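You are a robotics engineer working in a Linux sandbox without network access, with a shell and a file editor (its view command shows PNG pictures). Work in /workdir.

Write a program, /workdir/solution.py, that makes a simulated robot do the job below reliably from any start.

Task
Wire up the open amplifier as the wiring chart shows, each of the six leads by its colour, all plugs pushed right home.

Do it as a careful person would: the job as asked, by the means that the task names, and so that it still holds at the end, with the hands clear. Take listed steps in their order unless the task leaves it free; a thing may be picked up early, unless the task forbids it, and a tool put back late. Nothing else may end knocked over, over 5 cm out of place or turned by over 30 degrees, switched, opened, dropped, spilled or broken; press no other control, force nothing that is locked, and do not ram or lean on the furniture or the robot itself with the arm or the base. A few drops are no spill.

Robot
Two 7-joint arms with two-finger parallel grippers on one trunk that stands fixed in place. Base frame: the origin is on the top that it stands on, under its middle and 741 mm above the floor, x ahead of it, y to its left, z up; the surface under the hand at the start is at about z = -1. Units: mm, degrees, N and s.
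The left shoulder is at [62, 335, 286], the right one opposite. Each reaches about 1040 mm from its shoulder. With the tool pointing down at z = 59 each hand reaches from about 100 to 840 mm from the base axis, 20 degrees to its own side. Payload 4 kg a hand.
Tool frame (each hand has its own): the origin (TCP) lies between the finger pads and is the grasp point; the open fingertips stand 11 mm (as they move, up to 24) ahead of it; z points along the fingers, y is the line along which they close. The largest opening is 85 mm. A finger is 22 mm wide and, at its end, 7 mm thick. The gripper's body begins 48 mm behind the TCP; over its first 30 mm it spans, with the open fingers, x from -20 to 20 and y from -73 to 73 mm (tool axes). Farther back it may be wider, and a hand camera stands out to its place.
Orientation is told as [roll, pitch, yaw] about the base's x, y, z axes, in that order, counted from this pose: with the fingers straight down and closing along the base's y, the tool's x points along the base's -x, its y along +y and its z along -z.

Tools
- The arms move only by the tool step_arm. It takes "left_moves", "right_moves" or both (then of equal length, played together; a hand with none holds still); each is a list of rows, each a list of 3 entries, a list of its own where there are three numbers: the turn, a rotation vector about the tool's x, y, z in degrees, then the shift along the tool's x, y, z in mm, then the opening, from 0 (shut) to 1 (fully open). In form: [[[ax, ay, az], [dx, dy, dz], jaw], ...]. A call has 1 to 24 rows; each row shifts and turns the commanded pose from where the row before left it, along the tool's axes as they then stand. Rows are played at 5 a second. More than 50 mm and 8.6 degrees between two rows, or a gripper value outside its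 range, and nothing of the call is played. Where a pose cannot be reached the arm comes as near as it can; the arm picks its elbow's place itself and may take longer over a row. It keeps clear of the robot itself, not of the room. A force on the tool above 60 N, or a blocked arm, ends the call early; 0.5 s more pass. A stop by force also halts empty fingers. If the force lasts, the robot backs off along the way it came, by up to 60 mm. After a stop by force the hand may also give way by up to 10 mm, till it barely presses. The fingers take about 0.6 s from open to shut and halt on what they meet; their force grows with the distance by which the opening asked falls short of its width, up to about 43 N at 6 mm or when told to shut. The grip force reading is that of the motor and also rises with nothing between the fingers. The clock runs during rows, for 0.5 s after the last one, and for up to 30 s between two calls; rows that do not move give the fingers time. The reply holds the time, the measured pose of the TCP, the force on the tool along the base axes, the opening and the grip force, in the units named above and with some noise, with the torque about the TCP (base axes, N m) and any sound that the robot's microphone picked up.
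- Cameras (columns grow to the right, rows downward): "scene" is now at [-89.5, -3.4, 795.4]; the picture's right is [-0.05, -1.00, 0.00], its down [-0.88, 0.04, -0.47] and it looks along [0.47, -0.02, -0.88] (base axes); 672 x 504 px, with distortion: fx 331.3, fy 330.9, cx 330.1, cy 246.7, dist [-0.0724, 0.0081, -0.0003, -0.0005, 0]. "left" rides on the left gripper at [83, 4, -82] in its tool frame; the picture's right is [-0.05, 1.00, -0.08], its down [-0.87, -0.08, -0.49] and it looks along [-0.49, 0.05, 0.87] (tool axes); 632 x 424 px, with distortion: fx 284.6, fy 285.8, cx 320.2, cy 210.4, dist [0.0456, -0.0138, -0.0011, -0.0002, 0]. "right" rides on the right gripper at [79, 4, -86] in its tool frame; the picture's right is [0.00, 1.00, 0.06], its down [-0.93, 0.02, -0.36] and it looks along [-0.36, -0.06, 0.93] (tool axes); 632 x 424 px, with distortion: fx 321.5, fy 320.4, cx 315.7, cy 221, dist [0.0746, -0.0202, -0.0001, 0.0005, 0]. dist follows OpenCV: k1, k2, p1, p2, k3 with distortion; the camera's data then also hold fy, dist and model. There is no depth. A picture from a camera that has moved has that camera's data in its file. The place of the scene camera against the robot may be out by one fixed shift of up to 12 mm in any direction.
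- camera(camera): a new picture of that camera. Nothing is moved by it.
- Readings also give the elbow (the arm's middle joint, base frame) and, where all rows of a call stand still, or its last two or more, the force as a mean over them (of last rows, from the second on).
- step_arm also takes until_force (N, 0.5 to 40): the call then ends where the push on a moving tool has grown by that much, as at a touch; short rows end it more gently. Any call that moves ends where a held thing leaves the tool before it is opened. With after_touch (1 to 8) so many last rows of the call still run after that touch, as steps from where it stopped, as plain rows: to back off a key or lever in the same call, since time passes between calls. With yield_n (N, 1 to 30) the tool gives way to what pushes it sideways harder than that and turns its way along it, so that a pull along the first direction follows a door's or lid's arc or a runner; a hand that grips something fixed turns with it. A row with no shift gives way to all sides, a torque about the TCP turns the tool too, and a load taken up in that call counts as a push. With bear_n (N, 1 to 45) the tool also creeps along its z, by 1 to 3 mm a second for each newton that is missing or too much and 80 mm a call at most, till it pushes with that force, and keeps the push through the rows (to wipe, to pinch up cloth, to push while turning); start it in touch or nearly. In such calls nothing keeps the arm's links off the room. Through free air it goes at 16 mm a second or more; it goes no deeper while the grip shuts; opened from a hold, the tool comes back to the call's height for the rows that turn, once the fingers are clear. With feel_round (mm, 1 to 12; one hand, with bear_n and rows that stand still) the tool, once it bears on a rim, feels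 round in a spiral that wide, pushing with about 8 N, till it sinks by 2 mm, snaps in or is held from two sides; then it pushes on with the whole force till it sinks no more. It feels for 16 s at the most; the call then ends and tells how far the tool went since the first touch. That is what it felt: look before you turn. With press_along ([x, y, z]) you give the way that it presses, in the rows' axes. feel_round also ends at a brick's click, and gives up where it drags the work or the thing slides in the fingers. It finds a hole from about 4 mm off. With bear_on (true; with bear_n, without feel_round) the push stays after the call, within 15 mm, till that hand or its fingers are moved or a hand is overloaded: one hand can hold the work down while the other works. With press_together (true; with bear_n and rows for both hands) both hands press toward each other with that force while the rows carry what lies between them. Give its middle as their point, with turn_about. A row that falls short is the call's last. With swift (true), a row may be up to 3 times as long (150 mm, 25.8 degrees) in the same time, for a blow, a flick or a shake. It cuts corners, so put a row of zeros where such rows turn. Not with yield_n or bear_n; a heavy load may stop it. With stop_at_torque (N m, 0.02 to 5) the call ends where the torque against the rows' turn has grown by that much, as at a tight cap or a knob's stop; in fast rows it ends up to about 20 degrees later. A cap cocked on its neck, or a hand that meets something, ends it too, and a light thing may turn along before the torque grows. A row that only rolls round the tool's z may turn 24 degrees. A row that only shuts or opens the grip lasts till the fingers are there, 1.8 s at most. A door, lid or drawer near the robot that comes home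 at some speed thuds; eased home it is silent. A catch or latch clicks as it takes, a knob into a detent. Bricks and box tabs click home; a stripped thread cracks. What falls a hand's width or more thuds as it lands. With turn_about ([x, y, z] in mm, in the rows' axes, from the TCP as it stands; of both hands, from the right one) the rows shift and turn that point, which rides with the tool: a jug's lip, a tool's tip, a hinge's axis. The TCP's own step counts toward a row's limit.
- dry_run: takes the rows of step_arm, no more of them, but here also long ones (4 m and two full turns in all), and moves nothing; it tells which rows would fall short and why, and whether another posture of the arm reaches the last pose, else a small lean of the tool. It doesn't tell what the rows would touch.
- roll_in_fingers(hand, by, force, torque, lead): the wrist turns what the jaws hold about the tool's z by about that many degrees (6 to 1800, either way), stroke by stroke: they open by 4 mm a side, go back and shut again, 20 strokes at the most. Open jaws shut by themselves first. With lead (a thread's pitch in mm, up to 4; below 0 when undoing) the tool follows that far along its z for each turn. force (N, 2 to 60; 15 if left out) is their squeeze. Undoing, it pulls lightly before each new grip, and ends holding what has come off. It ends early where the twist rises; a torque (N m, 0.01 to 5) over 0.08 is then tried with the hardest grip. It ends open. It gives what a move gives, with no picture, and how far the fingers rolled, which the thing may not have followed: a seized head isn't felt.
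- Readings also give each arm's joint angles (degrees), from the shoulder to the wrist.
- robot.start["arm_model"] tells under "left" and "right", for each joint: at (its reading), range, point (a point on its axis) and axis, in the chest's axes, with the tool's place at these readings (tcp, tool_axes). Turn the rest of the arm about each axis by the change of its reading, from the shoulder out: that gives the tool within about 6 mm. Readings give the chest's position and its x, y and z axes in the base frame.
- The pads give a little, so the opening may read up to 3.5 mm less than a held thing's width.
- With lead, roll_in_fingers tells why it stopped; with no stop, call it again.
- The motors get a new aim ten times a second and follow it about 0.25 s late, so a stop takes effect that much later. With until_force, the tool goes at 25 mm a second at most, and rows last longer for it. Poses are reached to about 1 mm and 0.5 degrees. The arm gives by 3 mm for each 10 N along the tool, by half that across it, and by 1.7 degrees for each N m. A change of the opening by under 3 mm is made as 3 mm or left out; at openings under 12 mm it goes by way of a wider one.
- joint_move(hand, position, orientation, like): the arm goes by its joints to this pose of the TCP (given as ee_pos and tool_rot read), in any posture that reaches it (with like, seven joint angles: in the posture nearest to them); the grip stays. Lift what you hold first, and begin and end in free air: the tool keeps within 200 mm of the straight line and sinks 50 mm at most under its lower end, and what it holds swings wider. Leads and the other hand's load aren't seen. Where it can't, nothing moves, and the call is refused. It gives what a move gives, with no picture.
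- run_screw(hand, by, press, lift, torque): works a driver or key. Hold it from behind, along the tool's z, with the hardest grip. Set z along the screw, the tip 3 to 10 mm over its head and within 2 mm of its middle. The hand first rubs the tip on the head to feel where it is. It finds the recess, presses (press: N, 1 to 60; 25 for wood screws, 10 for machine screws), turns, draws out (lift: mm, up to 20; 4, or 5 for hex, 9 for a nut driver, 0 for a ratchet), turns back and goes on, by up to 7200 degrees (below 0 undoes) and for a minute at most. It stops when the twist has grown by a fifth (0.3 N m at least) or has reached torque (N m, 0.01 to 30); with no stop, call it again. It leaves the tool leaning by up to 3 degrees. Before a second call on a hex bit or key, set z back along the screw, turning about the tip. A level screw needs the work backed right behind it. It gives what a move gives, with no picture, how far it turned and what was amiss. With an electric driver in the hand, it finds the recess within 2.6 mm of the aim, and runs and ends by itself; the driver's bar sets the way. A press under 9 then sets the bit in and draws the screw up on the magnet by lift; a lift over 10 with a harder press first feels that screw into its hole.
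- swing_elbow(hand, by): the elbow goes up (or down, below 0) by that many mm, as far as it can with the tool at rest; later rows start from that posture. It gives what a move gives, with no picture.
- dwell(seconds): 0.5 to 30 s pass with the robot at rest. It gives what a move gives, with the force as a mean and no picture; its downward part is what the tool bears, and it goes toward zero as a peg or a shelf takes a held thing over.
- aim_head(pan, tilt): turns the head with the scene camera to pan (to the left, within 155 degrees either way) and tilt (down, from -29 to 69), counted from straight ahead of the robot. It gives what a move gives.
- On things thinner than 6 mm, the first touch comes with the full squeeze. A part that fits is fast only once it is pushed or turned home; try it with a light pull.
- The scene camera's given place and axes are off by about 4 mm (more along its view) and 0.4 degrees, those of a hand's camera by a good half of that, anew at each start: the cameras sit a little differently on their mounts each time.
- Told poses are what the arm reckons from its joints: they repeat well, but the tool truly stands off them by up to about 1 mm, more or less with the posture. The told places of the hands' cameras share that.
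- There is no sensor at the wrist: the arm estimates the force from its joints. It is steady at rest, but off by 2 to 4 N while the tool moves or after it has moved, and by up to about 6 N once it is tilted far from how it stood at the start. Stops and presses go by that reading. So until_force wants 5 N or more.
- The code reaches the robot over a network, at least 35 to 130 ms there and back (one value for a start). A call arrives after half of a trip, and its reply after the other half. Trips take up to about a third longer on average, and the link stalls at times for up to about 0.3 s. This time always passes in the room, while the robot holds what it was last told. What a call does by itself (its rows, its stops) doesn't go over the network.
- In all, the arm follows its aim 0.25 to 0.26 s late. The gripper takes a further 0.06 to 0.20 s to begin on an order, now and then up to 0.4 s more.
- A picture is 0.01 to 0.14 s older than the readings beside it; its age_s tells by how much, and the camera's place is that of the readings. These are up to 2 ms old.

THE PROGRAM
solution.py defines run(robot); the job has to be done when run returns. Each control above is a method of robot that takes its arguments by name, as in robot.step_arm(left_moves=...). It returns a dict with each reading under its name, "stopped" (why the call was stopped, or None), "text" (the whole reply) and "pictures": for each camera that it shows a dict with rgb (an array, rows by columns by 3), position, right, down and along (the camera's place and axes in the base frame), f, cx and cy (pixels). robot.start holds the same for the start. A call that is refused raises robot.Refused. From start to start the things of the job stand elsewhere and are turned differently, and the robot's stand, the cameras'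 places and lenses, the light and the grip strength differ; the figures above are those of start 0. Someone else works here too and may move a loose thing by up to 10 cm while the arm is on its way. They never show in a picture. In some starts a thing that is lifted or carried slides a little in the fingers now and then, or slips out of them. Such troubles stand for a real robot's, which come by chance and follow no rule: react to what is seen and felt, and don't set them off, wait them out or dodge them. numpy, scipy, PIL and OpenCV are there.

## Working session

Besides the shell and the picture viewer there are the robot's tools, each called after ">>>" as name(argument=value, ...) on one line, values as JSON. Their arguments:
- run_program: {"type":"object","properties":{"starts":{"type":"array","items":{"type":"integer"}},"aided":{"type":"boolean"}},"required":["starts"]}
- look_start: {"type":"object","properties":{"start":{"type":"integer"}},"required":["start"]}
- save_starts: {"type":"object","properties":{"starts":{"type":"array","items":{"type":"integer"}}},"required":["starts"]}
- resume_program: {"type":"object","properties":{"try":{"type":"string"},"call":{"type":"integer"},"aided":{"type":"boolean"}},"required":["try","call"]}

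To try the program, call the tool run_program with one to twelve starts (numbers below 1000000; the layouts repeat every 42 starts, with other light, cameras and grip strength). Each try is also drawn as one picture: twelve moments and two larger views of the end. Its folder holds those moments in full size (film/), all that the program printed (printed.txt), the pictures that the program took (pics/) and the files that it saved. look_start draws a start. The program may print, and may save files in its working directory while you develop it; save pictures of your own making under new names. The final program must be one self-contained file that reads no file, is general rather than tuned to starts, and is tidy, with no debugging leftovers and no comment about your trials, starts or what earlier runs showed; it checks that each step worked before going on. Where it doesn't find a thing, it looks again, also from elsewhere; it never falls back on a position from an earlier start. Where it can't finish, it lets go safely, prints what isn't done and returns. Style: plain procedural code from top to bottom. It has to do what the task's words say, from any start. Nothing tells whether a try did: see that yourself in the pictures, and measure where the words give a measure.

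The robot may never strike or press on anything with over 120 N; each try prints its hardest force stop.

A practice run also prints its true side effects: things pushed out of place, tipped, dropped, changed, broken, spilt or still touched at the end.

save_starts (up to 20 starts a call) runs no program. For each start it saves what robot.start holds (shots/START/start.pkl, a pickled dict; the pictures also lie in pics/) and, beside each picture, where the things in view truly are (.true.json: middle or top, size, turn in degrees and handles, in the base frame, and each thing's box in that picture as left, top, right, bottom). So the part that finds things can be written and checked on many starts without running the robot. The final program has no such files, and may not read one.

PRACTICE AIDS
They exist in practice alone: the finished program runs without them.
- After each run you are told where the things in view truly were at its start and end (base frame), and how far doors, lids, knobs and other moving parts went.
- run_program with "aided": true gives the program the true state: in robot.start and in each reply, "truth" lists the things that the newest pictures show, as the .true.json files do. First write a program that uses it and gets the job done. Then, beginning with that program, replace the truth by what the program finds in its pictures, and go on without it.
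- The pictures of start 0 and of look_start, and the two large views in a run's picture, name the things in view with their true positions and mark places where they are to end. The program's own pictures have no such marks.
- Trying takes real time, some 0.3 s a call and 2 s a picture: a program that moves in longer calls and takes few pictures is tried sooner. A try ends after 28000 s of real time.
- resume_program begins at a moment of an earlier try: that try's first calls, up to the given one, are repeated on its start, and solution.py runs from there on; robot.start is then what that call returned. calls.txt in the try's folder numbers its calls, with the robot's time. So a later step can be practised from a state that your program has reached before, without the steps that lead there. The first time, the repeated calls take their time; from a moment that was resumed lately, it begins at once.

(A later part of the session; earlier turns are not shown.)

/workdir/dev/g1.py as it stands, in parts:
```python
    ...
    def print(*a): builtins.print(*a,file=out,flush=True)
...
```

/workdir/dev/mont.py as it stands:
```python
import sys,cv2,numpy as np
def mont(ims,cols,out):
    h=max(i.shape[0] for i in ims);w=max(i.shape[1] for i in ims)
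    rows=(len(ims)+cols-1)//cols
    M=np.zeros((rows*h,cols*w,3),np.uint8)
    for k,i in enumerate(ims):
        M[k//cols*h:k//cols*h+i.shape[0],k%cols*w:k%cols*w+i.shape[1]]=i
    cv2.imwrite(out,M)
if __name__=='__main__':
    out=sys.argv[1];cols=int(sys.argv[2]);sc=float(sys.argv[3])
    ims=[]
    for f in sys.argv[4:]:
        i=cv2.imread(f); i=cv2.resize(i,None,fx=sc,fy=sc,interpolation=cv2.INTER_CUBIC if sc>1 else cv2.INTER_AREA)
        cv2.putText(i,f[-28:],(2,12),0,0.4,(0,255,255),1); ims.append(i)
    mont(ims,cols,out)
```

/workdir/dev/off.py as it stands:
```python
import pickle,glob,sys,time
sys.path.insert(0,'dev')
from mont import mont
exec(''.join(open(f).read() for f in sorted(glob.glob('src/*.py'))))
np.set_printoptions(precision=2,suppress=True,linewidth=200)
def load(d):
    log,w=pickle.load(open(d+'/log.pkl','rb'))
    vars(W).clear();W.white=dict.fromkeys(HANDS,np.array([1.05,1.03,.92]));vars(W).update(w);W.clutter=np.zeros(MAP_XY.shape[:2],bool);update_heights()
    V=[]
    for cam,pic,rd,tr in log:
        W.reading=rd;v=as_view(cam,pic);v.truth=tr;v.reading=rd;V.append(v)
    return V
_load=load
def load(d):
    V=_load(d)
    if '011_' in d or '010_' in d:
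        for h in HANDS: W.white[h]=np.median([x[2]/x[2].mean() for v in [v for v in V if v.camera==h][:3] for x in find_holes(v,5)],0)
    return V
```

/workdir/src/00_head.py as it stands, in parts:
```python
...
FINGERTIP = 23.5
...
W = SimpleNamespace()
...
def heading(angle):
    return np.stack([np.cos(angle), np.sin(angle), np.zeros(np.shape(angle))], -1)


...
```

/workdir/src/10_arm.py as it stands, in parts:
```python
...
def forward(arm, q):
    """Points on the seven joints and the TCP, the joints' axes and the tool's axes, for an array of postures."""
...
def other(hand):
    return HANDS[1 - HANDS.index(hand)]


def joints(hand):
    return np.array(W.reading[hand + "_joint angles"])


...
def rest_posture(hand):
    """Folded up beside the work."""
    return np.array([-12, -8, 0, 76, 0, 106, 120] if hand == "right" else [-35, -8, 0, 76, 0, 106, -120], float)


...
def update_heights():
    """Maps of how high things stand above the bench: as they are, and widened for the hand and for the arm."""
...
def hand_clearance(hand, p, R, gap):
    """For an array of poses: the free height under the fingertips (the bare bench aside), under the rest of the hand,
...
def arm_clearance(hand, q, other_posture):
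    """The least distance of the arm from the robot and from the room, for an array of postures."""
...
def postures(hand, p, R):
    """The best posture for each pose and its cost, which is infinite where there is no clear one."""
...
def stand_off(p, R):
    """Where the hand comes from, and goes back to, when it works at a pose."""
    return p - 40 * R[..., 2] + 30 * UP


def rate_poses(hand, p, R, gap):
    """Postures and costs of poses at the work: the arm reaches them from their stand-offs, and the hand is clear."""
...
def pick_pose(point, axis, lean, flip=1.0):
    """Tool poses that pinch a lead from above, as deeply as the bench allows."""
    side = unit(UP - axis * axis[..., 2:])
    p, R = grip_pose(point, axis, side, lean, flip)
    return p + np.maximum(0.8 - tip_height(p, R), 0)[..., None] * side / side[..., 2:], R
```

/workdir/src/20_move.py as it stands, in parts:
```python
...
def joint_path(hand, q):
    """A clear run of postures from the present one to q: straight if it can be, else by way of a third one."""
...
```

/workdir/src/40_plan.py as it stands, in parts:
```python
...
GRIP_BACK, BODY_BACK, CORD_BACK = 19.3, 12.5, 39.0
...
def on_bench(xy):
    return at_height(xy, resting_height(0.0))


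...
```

View /tmp/c.png

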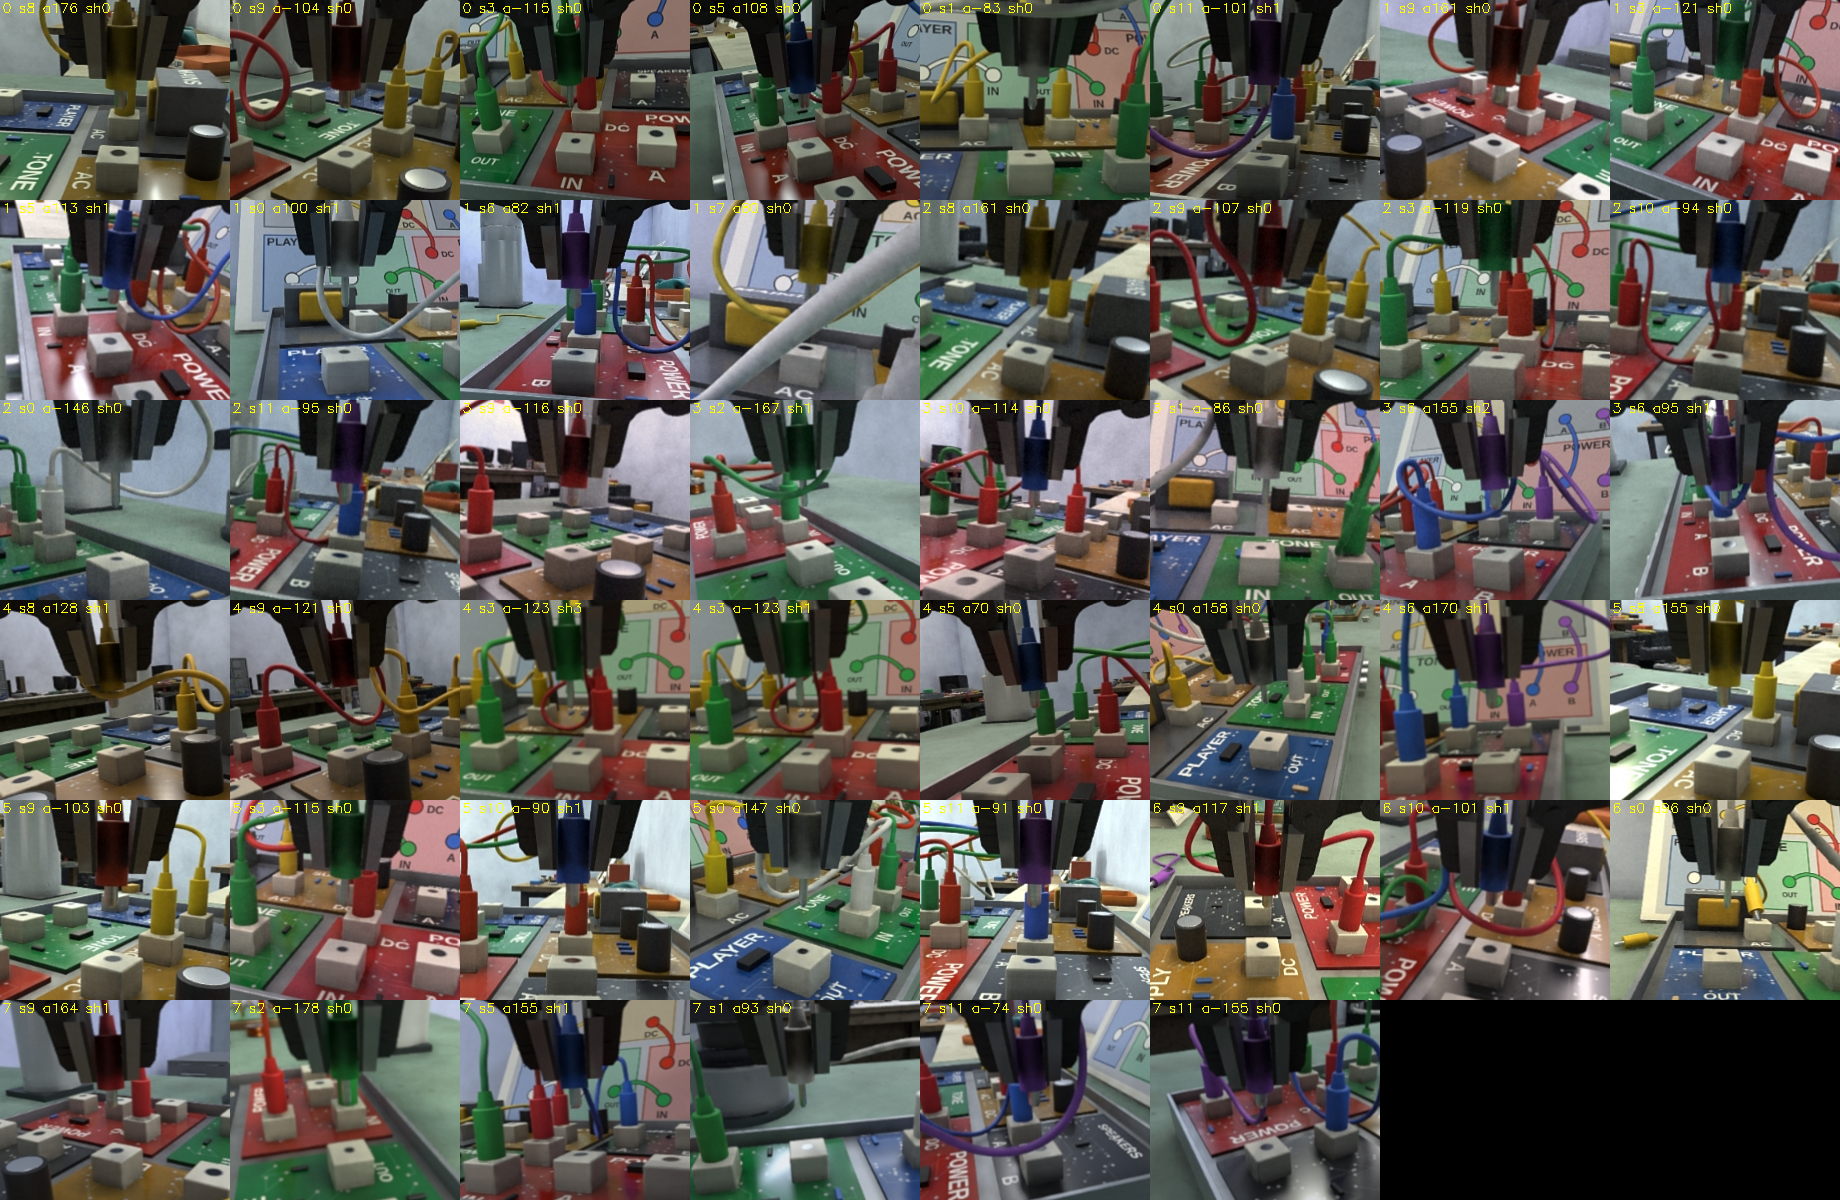

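```bash
cd /workdir && awk '$1<=490' runs/017_start3/log.txt | cut -c1-230; echo ......; awk '$1>=1570' runs/017_start3/log.txt | cut -c1-230
```

```text
   96   67 study True [311.7  16.2] -6.83 -8.22 1.015 [array([-0.6,  0.2, -2. ]), array([ 1.5, -0.2,  4.9])] {'white': 2, 'yellow': 3, 'red': 2, 'green': 2, 'blue': 2, 'purple': 3}
   96   69   pick None
  114   81 find yellow True #14 ['[155. 111.  -2.] h-63 t0 s1.80', '[110.  54.  -2.] h-52 t0 s1.80'] [([112.0, 54.0, -3.0], 90), ([156.0, 110.0, -3.0], 90)]
  114   83   pick None
  114   85   move ('right', '[155. 111.  -2.] h-63 t0 s1.80', 'back 12 lean -25 flip 1 cost 6.7', array([ 15. , 150.1,  18.6]))
  139   98     refine #15 (array([-0.3,  0.9]), 0)
  145  102   take_up [16.4  0.  14.4] back 12.5 gap 13.3 31.1 tip z 0.58 ([156.0, 110.0, -3.0], 90) call 43
  178  127 find yellow True #18 ['[ 15. 150.  -2.] h21 t0 s1.80', '[79. 66. -2.] h9 t0 s1.80'] [([80.0, 66.0, -3.0], 90), ([16.0, 150.0, -3.0], 90)]
  178  128   pick ('left', '[ 15. 150.  -2.] h21 t0 s1.80', 'lean 40 gap 21 cost 6.8 onward 3.5 sock 7')
  193  136   travel failed left
  193  136   take_up FAILED back 19.3 gap 21.6 0.1 tip z 497.0 ([16.0, 150.0, -3.0], 90) call 60
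  197  140   pick ('right', '[ 15. 150.  -2.] h21 t0 s1.80', 'lean 50 gap 21 cost 7.0 onward 3.6 sock 7')
  210  150 find yellow True #23 ['[ 15. 149.  -2.] h21 t0 s1.80', '[79. 66. -2.] h8 t0 s1.80'] [([80.0, 66.0, -3.0], 90), ([16.0, 150.0, -3.0], 90)]
  210  152   pick ('right', '[ 15. 149.  -2.] h21 t0 s1.80', 'lean 55 gap 21 cost 7.1 onward 3.4 sock 7')
  213  154   travel failed right
  213  154   take_up FAILED back 19.3 gap 22.4 0.1 tip z 82.71 ([80.0, 66.0, -3.0], 90) call 71
  218  158   pick ('left', '[ 15. 149.  -2.] h21 t0 s1.80', 'lean 50 gap 21 cost 9.1 onward 3.3 sock 7')
  243  175   travel failed left
  252  180 find yellow True #27 ['[79. 65. -2.] h9 t0 s1.79', '[ 14. 150.  -2.] h21 t0 s1.76'] [([80.0, 66.0, -3.0], 90), ([16.0, 150.0, -3.0], 90)]
  252  181   pick ('left', '[ 14. 150.  -2.] h21 t0 s1.76', 'lean 50 gap 21 cost 9.1 onward 3.3 sock 7')
  269  190     refine #28 (array([0.1, 0.2]), 0)
  275  194   take_up [ 5.8 -0.  33.8] back 19.3 gap 13.3 30.6 tip z 0.27 ([16.0, 150.0, -3.0], 90) call 94
  275  194   route sock 7 side -140 way (108, 268) [ 71.  42.   0. 118.  51.  50.  25.] 3.3
  275  194   no carry
  275  194   route sock 7 side -149 way (108, 268) [ 73.  40.   0. 124.  61.  46.  21.] 3.5
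  275  195   no carry
  275  195   route sock 7 side -160 way (108, 268) [ 74.  39.  -0. 131.  75.  42.  15.] 4.4
  275  195   no carry
  275  195   route sock 7 side -170 way (108, 268) [ 74.  38.  -0. 138.  92.  40.   6.] 6.3
  275  196   no carry
  282  201   travel failed left
  294  210   pick ('right', '[ 14. 150.  -2.] h21 t0 s1.76', 'lean 45 gap 21 cost 9.2 onward 4.0 sock 7')
  324  229 find yellow True #33 ['[ 14. 150.  -2.] h21 t0 s1.80', '[79. 66. -2.] h8 t0 s1.80'] [([80.0, 66.0, -3.0], 90), ([16.0, 150.0, -3.0], 90)]
  324  230   pick ('right', '[ 14. 150.  -2.] h21 t0 s1.80', 'lean 45 gap 21 cost 9.2 onward 4.0 sock 7')
  327  232   travel failed right
  327  232   take_up FAILED back 19.3 gap 22.1 0.2 tip z 94.17 ([80.0, 66.0, -3.0], 90) call 114
  334  237   pick ('right', '[ 14. 150.  -2.] h21 t0 s1.80', 'lean 55 gap 21 cost 14.1 onward 3.4 sock 7')
  350  248 find yellow True #37 ['[78. 66. -2.] h9 t0 s1.80', '[ 14. 149.  -2.] h21 t0 s1.77'] [([80.0, 66.0, -3.0], 90), ([16.0, 150.0, -3.0], 90)]
  350  249   pick ('right', '[ 14. 149.  -2.] h21 t0 s1.77', 'lean 55 gap 21 cost 14.1 onward 3.4 sock 7')
  350  251   move ('right', '[ 14. 149.  -2.] h21 t0 s1.77', 'back 39 lean -25 flip 1 cost 8.8', array([-71.9, 154.1,  18.6]))
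  359  256     refine #38 (array([-0.5, -0.2]), 1)
  366  261   take_up [40.5  0.   3.4] back 39.0 gap 2.1 31.4 tip z 0.78 ([16.0, 150.0, -3.0], 90) call 132
  375  272   travel failed right
  393  284 find yellow True #41 ['[-46. 157.  -2.] h15 t0 s1.80', '[23. 82. -2.] h10 t0 s1.77'] [([25.0, 82.0, -3.0], 90), ([-45.0, 157.0, -3.0], 90)]
  393  285   pick ('right', '[-46. 157.  -2.] h15 t0 s1.80', 'lean 55 gap 21 cost 5.1 onward 3.4 sock 7')
  396  287   travel failed right
  396  287   take_up FAILED back 19.3 gap 22.4 0.0 tip z 90.43 ([25.0, 82.0, -3.0], 90) call 146
  401  292   pick ('right', '[-46. 157.  -2.] h15 t0 s1.80', 'lean 45 gap 21 cost 7.8 onward 4.0 sock 7')
  415  303 find yellow True #46 ['[23. 82. -2.] h10 t0 s1.80', '[-47. 157.  -2.] h15 t0 s1.80'] [([25.0, 82.0, -3.0], 90), ([-45.0, 157.0, -3.0], 90)]
  415  304   pick ('right', '[-47. 157.  -2.] h15 t0 s1.80', 'lean 45 gap 21 cost 7.8 onward 4.0 sock 7')
  418  306   travel failed right
  418  306   take_up FAILED back 19.3 gap 22.1 0.1 tip z 87.31 ([-45.0, 157.0, -3.0], 90) call 159
  423  311   pick ('left', '[-47. 157.  -2.] h15 t0 s1.80', 'lean 55 gap 21 cost 11.5 onward 8.6 sock 8')
  452  331 find yellow True #51 ['[24. 82. -2.] h10 t0 s1.80', '[-47. 157.  -2.] h15 t0 s1.80'] [([25.0, 82.0, -3.0], 90), ([-45.0, 157.0, -3.0], 90)]
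  452  334   pick ('left', '[-47. 157.  -2.] h15 t0 s1.80', 'lean 55 gap 21 cost 11.6 onward 8.6 sock 8')
  452  336   move ('left', '[-47. 157.  -2.] h15 t0 s1.80', 'back 12 lean 45 flip -1 cost 4.8', array([-92.7, 182.5,  17.1]))
  466  344     refine #52 None
  466  344   take_up FAILED back 12.5 gap 22.4 0.0 tip z 59.26 ([-45.0, 157.0, -3.0], 90) call 176
  466  345   pick ('right', '[ 246. -244.   -2.] h142 t0 s1.79', 'lean 50 gap 21 cost 3.1 onward 1.2 sock 4')
  489  360 find red True #54 ['[ 247. -244.   -1.] h139 t5 s1.80', '[ 203. -230.   -2.] h131 t0 s1.79'] [([202.0, -229.0, -3.0], 90), ([246.0, -243.0, -1.0], 84)]
  489  361   pick ('right', '[ 247. -244.   -1.] h139 t5 s1.80', 'lean 50 gap 21 cost 3.1 onward 1.2 sock 4')
......
 1593 1733 find yellow True #145 ['[-47. 157.  -2.] h15 t0 s1.80', '[24. 82. -2.] h10 t0 s1.80'] [([25.0, 82.0, -3.0], 90), ([-45.0, 157.0, -3.0], 90)]
 1593 1734   pick ('right', '[-47. 157.  -2.] h15 t0 s1.80', 'lean 35 gap 21 cost 16.1 onward 10.1 sock 7')
 1593 1735   move ('right', '[-47. 157.  -2.] h15 t0 s1.80', 'back 12 lean -25 flip 1 cost 10.7', array([ 19.9, 160.2,  18.6]))
 1609 1744     refine #146 (array([-1.5, -0.7]), 0)
 1615 1748   take_up [15.6  0.  14.9] back 12.5 gap 13.3 30.7 tip z 0.58 ([-45.0, 157.0, -3.0], 90) call 846
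 1640 1768 find yellow True #149 ['[ 17. 160.  -2.] h0 t0 s1.80', '[24. 83. -2.] h0 t0 s1.77'] [([25.0, 83.0, -3.0], 90), ([18.0, 160.0, -3.0], 90)]
 1640 1769   pick ('right', '[ 17. 160.  -2.] h0 t0 s1.80', 'lean 55 gap 21 cost 9.3 onward 7.2 sock 7')
 1643 1772   travel failed right
 1643 1772   take_up FAILED back 19.3 gap 22.1 0.0 tip z 95.95 ([18.0, 160.0, -3.0], 90) call 861
 1648 1776   pick ('right', '[ 17. 160.  -2.] h0 t0 s1.80', 'lean 45 gap 21 cost 12.2 onward 7.6 sock 7')
 1657 1785 find yellow True #153 ['[ 17. 160.  -2.] h0 t0 s1.80', '[24. 83. -2.] h0 t0 s1.80'] [([25.0, 83.0, -3.0], 90), ([18.0, 160.0, -3.0], 90)]
 1657 1786   pick ('right', '[ 17. 160.  -2.] h0 t0 s1.80', 'lean 45 gap 21 cost 12.2 onward 7.6 sock 7')
 1660 1788   travel failed right
 1660 1788   take_up FAILED back 19.3 gap 22.1 0.1 tip z 103.68 ([18.0, 160.0, -3.0], 90) call 871
 1666 1793   pick ('left', '[ 17. 160.  -2.] h0 t0 s1.80', 'lean 55 gap 21 cost 15.0 onward 11.4 sock 8')
 1700 1815 find yellow True #158 ['[ 17. 160.  -2.] h0 t0 s1.80', '[23. 84. -2.] h1 t0 s1.80'] [([25.0, 83.0, -3.0], 90), ([18.0, 160.0, -3.0], 90)]
 1700 1816   pick ('left', '[ 17. 160.  -2.] h0 t0 s1.80', 'lean 55 gap 21 cost 15.1 onward 11.4 sock 8')
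 1700 1818   move ('left', '[ 17. 160.  -2.] h0 t0 s1.80', 'back 12 lean 45 flip -1 cost 9.2', array([-79. , 181.9,  17.1]))
 1710 1823     refine #159 None
 1710 1823   take_up FAILED back 12.5 gap 21.6 0.0 tip z 58.9 ([18.0, 160.0, -3.0], 90) call 891
 1710 1824   pick ('left', '[ 17. 160.  -2.] h0 t0 s1.80', 'lean 55 gap 21 cost 15.1 onward 11.4 sock 8')
 1728 1836   travel failed left
 1728 1837   travel failed left
 1736 1842 find yellow True #162 ['[ 16. 160.  -2.] h0 t0 s1.80', '[23. 83. -2.] h1 t0 s1.80'] [([25.0, 83.0, -3.0], 90), ([18.0, 160.0, -3.0], 90)]
 1736 1843   pick ('left', '[ 16. 160.  -2.] h0 t0 s1.80', 'lean 55 gap 21 cost 15.1 onward 11.4 sock 8')
 1736 1844   move ('right', '[ 16. 160.  -2.] h0 t0 s1.80', 'back 12 lean -25 flip 1 cost 9.7', array([ 58.8, 159.9,  18.6]))
 1764 1859     refine #163 (array([-1.3,  0.3]), 0)
 1770 1863   take_up [15.8 -0.  14.6] back 12.5 gap 13.3 31.0 tip z 0.48 ([18.0, 160.0, -3.0], 90) call 912
 1799 1886 find yellow True #167 ['[ 55. 160.  -2.] h-11 t0 s1.79', '[27. 83. -2.] h-12 t0 s1.77'] [([29.0, 83.0, -3.0], 90), ([56.0, 160.0, -3.0], 90)]
 1799 1887   pick ('right', '[ 55. 160.  -2.] h-11 t0 s1.79', 'lean 55 gap 21 cost 10.2 onward 7.2 sock 7')
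 1802 1889   travel failed right
 1802 1889   take_up FAILED back 19.3 gap 22.4 0.0 tip z 77.57 ([56.0, 160.0, -3.0], 90) call 928
 1808 1894   pick ('right', '[ 55. 160.  -2.] h-11 t0 s1.79', 'lean 45 gap 21 cost 12.4 onward 7.6 sock 7')
 1815 1900 find yellow True #170 ['[ 55. 160.  -2.] h-12 t0 s1.80', '[27. 83. -2.] h-12 t0 s1.78'] [([29.0, 83.0, -3.0], 90), ([56.0, 160.0, -3.0], 90)]
 1815 1901   pick ('right', '[ 55. 160.  -2.] h-12 t0 s1.80', 'lean 45 gap 21 cost 12.4 onward 7.6 sock 7')
 1818 1904   travel failed right
 1818 1904   take_up FAILED back 19.3 gap 22.1 0.0 tip z 91.11 ([56.0, 160.0, -3.0], 90) call 937
 1824 1909   pick ('left', '[ 55. 160.  -2.] h-12 t0 s1.80', 'lean 55 gap 21 cost 14.5 onward 11.4 sock 8')
 1853 1928 find yellow True #174 ['[27. 84. -2.] h-12 t0 s1.80', '[ 55. 160.  -2.] h-12 t0 s1.80'] [([29.0, 83.0, -3.0], 90), ([56.0, 160.0, -3.0], 90)]
 1853 1929   pick ('left', '[ 55. 160.  -2.] h-12 t0 s1.80', 'lean 55 gap 21 cost 14.5 onward 11.4 sock 8')
 1853 1931   move ('right', '[ 55. 160.  -2.] h-12 t0 s1.80', 'back 12 lean -25 flip 1 cost 10.2', array([ 71.8, 157.6,  18.6]))
 1876 1945     refine #175 (array([-0.2,  0.3]), 0)
 1883 1948   take_up [ 4.2 -0.  34.2] back 19.3 gap 13.3 30.6 tip z 0.27 ([56.0, 160.0, -3.0], 90) call 960
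 1883 1948   route sock 8 side 29 way (84, 268) [ 23.  47.  -0.  97. -31.  63. -32.] 11.4
 1901 1977     sight #176 [ 0.1  0.7 -0.2] [8, 7]
 1902 1980     sight #177 [ 0.2  0.7 -0.1] [8]
 1907 1990     probe 13 [0.3 0.6 3.5] 3.9 ([343.0, 38.0, 51.0], 1)
 1911 1998   heard snap
 1913 2001     bear 19 True peak 23.3 [ 0.6  0.5 -1. ] 6.6 ([343.0, 38.0, 47.0], 1)
 1913 2001   PUSH 8 True left probes 1 shoulder 0 lean 55.0 tip 0.27 err (array([ 0.,  0., 13.]), 1, 1) call 979
 1932 2014 find yellow True #180 ['[340. 195.   3.] h66 t25 s1.60'] [([340.0, 196.0, 2.0], 63), ([343.0, 38.0, 47.0], 1)]
 1932 2014   pick None
 1932 2014   move ('right', '[340. 195.   3.] h66 t25 s1.60', 'back 12 lean 25 flip 1 cost 4.9', array([395.6, 210.3,  23.5]))
 1955 2026     refine #181 (array([-0.4,  0.2]), 0)
 1961 2030   take_up [ 7.1 -0.  26. ] back 12.5 gap 12.7 30.7 tip z 8.29 ([341.0, 196.0, 2.0], 63) call 999
 1976 2045 END {4: 'red', 9: 'red', 3: 'green', 2: 'green', 5: 'blue', 10: 'blue', 0: 'white', 1: 'white', 11: 'purple', 6: 'purple', 8: 'yellow'}
```

View /workdir/runs/017_start3/film.png

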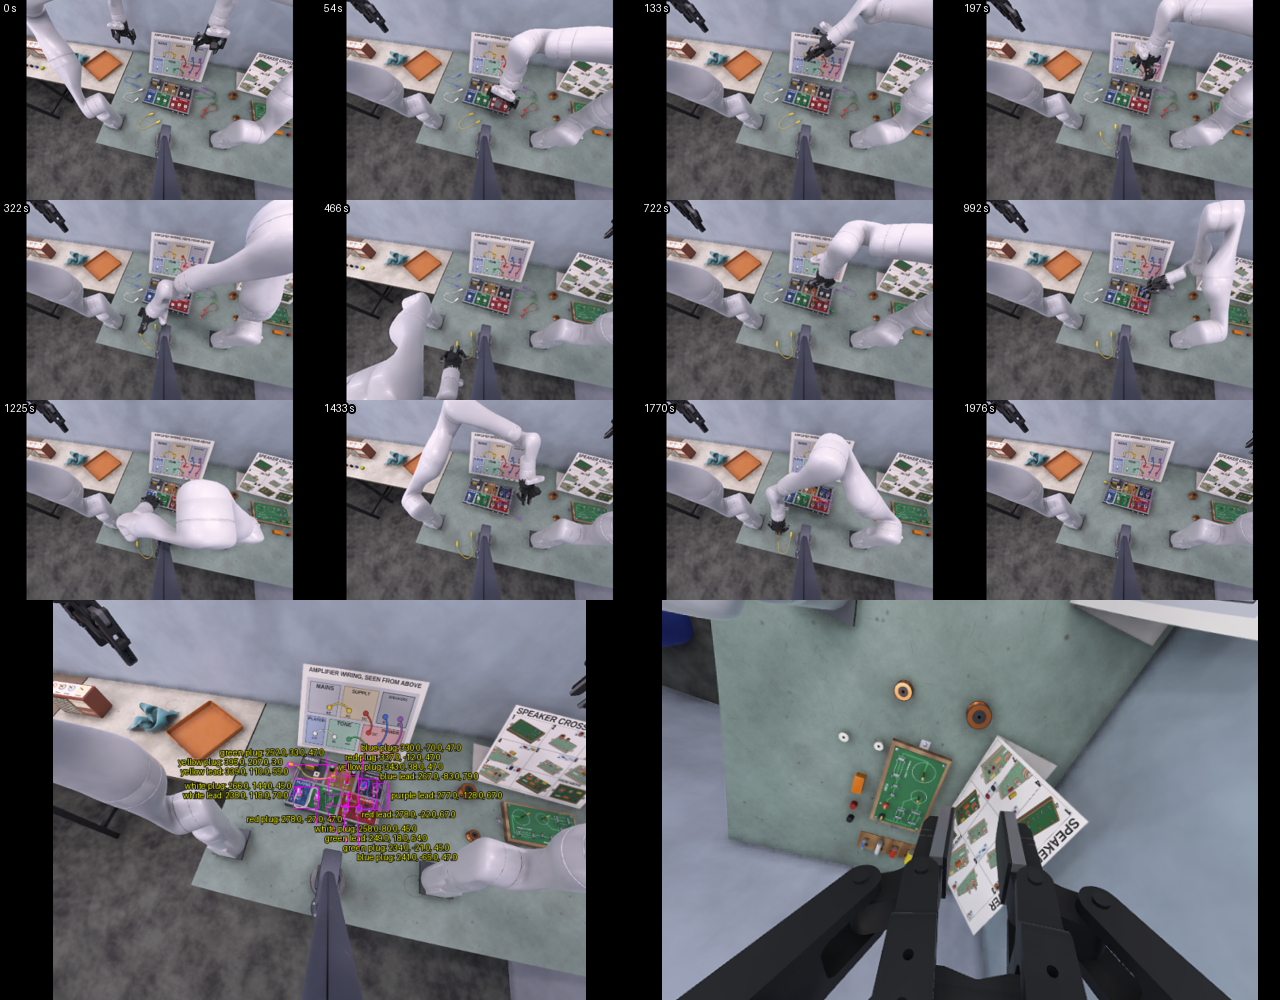

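```bash
cd /workdir && cat > dev/t11.py <<'E'
exec(open('dev/off.py').read())
V=load('runs/017_start3');W.seated={};update_heights()
def case(n,hand,xy,h,lean):
    W.reading=V[n].reading;W.gap[hand]=22
    ax=heading(np.radians(h));pt=on_bench(xy)-(GRIP_BACK-BODY_BACK)*ax
    p,R=pick_pose(pt,ax,np.array([lean]));q,c=rate_poses(hand,p,R,22)
    bq,bc=postures(hand,stand_off(p,R),R)
    print('from',joints(hand),'other',joints(other(hand)),'\n to',q,c,bq,bc)
    W.reading=dict(W.reading);W.reading[other(hand)+'_joint angles']=rest_posture(other(hand))
    path=np.linspace(joints(hand),q[0],20)
    points,_,RR=forward(W.arm[hand],path)
    tips,body,loops=hand_clearance(hand,points[:,-1],RR,22)
    print(arm_clearance(hand,path,joints(other(hand))).round());print(tips.round());print(body.round());print((points[:,-1,2]-W.bench-FINGERTIP).round())
    t=time.time();print(joint_path(hand,q[0]),time.time()-t)
case(23,'right',(15,149),21,55)
case(18,'left',(15,150),21,40)
case(41,'right',(-46,157),15,55)
case(167,'right',(55,160),-11,55)
E
python dev/t11.py;  awk '$1<=370' runs/017_start7/log.txt | cut -c1-230; grep -c "travel failed" runs/017_start?/log.txt;  grep -c "no carry" runs/017_start?/log.txt
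```

```text
from [ 61.1  26.9   3.4 123.2 -41.8  35.8 138.8] other [ -33.9   -8.     0.7   76.     0.3  106.  -120.3] 
 to [[ 141.92   64.09   21.99   97.01   43.55   49.95 -144.76]] [2.53] [[ 146.29   58.27   23.69   96.3    38.61   55.82 -138.77]] [1.68]
[  49.   31.   15.    1.  -12.  -23.  -31.  -36. -364. -375. -456. -396. -407. -419. -501. -512. -524. -536.    6.   13.]
[ 181.  170.  156.  144.  -72.  -86.  -97. -107. -116. -125. -131. -134. -137.   75.   73.   73.   76.   81.   88.   97.]
[  96.   81.   91.  -19.  -32.  -47.  -58.  -69.  -79. -713. -753. -763. -715. -740. -752. -755.  -80.  -67.  -73.   15.]
[ 85.  73.  60.  48.  37.  27.  17.   9.   1.  -5. -11. -15. -18. -19. -19. -18. -16. -13.  -9.  -4.]
None 0.918492317199707
from [ -33.9   -8.     0.7   76.     0.3  106.  -120.3] other [  49.8   29.9    0.5  128.8  -67.3   39.9 -101.9] 
 to [[ 152.28   51.46   25.9   124.44   -1.7    43.21 -148.28]] [2.16] [[ 156.35   43.33   29.88  120.08   -0.23   56.16 -148.02]] [1.34]
[ 132.  134.  134.  134.  134.  132.  131.  128.  125.  121.  117.  112.   85.   31. -386. -578. -601. -622. -641.   19.]
[595. 568. 539. 509. 476. 443. 410. 243. 183. 175. 142. 112. 100. 198. 175. 153. 135. 119. 106.  96.]
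[ 533.  506.  478.  448.  414.  381.  346.  252.  213.  202.  178.  140.  119.   57.    4. -679. -704. -728. -642.   23.]
[497. 469. 440. 409. 377. 345. 312. 280. 247. 216. 185. 156. 128. 103.  79.  58.  39.  22.   9.  -2.]
[array([ -33.9,   -8. ,    0.7,   76. ,    0.3,  106. , -120.3]), array([ 168.  ,  -67.43,  -32.54,  141.  ,   36.85,   49.35, -168.  ]), array([ 152.28,   51.46,   25.9 ,  124.44,   -1.7 ,   43.21, -148.28])] 0.17622113227844238
from [ 70.   31.4  -4.1 109.2 -22.9  42.7 146.2] other [ -32.1   -8.     2.1   76.     0.4  106.1 -120.6] 
 to [[ 143.15   68.16   21.37   80.83   31.88   63.94 -137.47]] [0.7] [[ 134.36   61.49   -0.     78.58   46.56   79.51 -145.34]] [0.]
[  39.   28.   19.   11.    6.    3. -351. -362. -373. -384. -395. -407. -418. -430. -442. -454. -405.   43.   51.   60.]
[188. 177. 165. 153. 141. 131. 120. 111. 104.  96.  88.  82.  78.  76.  74.  74.  76.  80.  87.  96.]
[ 91.  83.  28.  19.  11. -35. -45. -56. -64. -74. -17. -23. -29. -33.  -4.  -7.  -6.  -2.   5.  15.]
[ 93.  80.  68.  56.  45.  34.  24.  15.   7.  -0.  -6. -11. -15. -17. -18. -18. -17. -14. -10.  -5.]
None 0.8851046562194824
from [ 75.3  61.   -1.7  59.4 -11.2  95.9  77.9] other [ -33.3   -8.     1.4   76.     0.2  106.1 -120. ] 
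 to [[ 134.87   77.     40.81   67.76    4.9    74.71 -124.39]] [1.82] [[ 136.47   73.47   42.11   63.42    5.2    82.57 -122.35]] [1.4]
[  34.   19.   -6. -111. -122. -176. -409. -413. -418. -422. -426. -431. -436. -440. -445. -449. -475. -481.   44.   46.]
[166. 152. 138. 125. 115. 106. 100.  90.  81.  74.  69.  66.  65.  64.  63.  65.  69.  75.  83.  93.]
[  87.   72.   59. -193. -208. -219. -226. -237. -246. -252. -262. -261. -257.  -20.  -21.  -20.  -16.   -9.   -0.   11.]
[ 73.  59.  46.  33.  22.  11.   2.  -6. -13. -18. -23. -26. -28. -29. -29. -27. -24. -20. -15.  -8.]
None 0.7319669723510742
   94   69 study True [244.8  20.3] 3.48 -8.47 0.986 [array([0.6, 2.8, 1.1]), array([ 0.5, -2.6, -3.9])] {'white': 2, 'yellow': 2, 'red': 2, 'green': 3, 'blue': 2, 'purple': 2}
   94   70   pick None
  110   80   REFUSED joint_move it found no way there; nothing moved
  120   86 find yellow True #14 ['[ 78. 183.  -2.] h-62 t0 s1.80', '[ 37. 111.  -2.] h-61 t0 s1.80'] [([37.0, 110.0, -3.0], 90), ([79.0, 182.0, -3.0], 90)]
  120   87   pick None
  120   89   move ('right', '[ 78. 183.  -2.] h-62 t0 s1.80', 'back 12 lean -25 flip 1 cost 6.1', array([-36.2, 147.4,  18.3]))
  124   92   travel failed left
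  124   92   take_up FAILED back 12.5 gap 21.1 0.2 tip z 496.72 ([37.0, 110.0, -3.0], 90) call 37
  124   93   pick None
  142  105 find yellow True #17 ['[ 36. 110.  -2.] h-61 t0 s1.80', '[ 78. 183.  -2.] h-62 t0 s1.79'] [([37.0, 110.0, -3.0], 90), ([79.0, 182.0, -3.0], 90)]
  142  107   pick None
  142  108   move ('right', '[ 36. 110.  -2.] h-61 t0 s1.80', 'back 12 lean 0 flip -1 cost 8.7', array([192.3, 224.3,  15.8]))
  158  116     refine #18 (array([-0.2,  0.7]), 0)
  164  120   take_up [-12.8  -0.   17.9] back 12.5 gap 12.8 34.7 tip z 0.65 ([37.0, 110.0, -3.0], 90) call 56
  183  140 find yellow True #20 ['[168. 198.  -2.] h166 t0 s1.80', '[187. 224.  -2.] h-163 t0 s1.80'] [([187.0, 224.0, -3.0], 90), ([168.0, 198.0, -3.0], 90)]
  183  141   pick ('left', '[187. 224.  -2.] h-163 t0 s1.80', 'lean 45 gap 21 cost 7.3 onward 3.9 sock 7')
  215  158     refine #21 (array([0.1, 0.2]), 0)
  221  162   take_up [ 7.2  0.  32.6] back 19.3 gap 12.8 35.0 tip z -0.06 ([187.0, 224.0, -3.0], 90) call 78
  221  162   route sock 7 side -140 way (59, 192) [ 86.  45.   0. 120.  44.  55.  15.] 3.9
  229  175     sight #22 [ 0.3  0.6 -0.4] [7, 8, 9]
  230  178     sight #23 [ 0.3  0.6 -0.5] [0, 7, 8]
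  235  185     probe 13 [ 0.7 -0.6  3.3] 0.9 ([268.0, 106.0, 50.0], 3)
  238  189   heard snap
  240  191     bear 19 True peak 19.0 [ 0.8 -0.6 -0.9] 7.2 ([268.0, 106.0, 46.0], 2)
  240  191   PUSH 7 True left probes 1 shoulder 0 lean 45.0 tip -0.06 err (array([-0.6,  0.8, 12. ]), 1, 2) call 94
  257  202 find yellow True #26 ['[361. 179.  -2.] h85 t0 s1.58'] [([268.0, 106.0, 46.0], 2), ([362.0, 181.0, -3.0], 90)]
  257  202   pick None
  257  203   move None
  257  204   PULL ('left', 7, np.float64(45.0), np.float64(3.1661305791693244))
  270  211     sight #27 [ 0.6  0.5 -0.1] [0, 8, 9]
  274  219   heard pop
  277  219   route sock 7 side -140 way (108, 261) [ 86.  45.   0. 120.  44.  55.  15.] 3.2
  277  220   no carry
  287  229   pick None
  295  234 find yellow True #30 ['[359. 181.  -2.] h93 t0 s1.79'] [([265.0, 137.0, 27.0], 81), ([359.0, 181.0, -3.0], 90)]
  295  235   pick None
  295  236   move None
  295  237   pick None
  310  248 find red True #33 ['[ 139. -261.   -2.] h89 t0 s1.80', '[ 161. -240.   -2.] h101 t0 s1.80'] [([139.0, -260.0, -3.0], 90), ([160.0, -239.0, -3.0], 90)]
  310  249   pick None
  310  251   move ('left', '[ 161. -240.   -2.] h101 t0 s1.80', 'back 12 lean -25 flip -1 cost 7.2', array([ 228.9, -201.7,   18.3]))
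  323  258     refine #34 (array([-0.2, -0.2]), 0)
  331  264   take_up [-15.3   0.   15.2] back 12.5 gap 12.8 34.7 tip z 0.62 ([160.0, -239.0, -3.0], 90) call 141
  356  291 find red True #38 ['[ 162. -252.   -2.] h153 t0 s1.80', '[ 230. -203.   -2.] h127 t0 s1.80'] [([161.0, -252.0, -3.0], 88), ([230.0, -201.0, -3.0], 90)]
  356  292   pick ('right', '[ 162. -252.   -2.] h153 t0 s1.80', 'lean 50 gap 21 cost 4.5 onward 2.8 sock 4')
  369  300     refine #39 (array([-0. ,  1.1]), 0)
runs/017_start0/log.txt:0
runs/017_start1/log.txt:2
runs/017_start2/log.txt:0
runs/017_start3/log.txt:15
runs/017_start4/log.txt:0
runs/017_start5/log.txt:0
runs/017_start6/log.txt:0
runs/017_start7/log.txt:1
runs/017_start0/log.txt:11
runs/017_start1/log.txt:14
runs/017_start2/log.txt:17
runs/017_start3/log.txt:15
runs/017_start4/log.txt:11
runs/017_start5/log.txt:8
runs/017_start6/log.txt:26
runs/017_start7/log.txt:25
```

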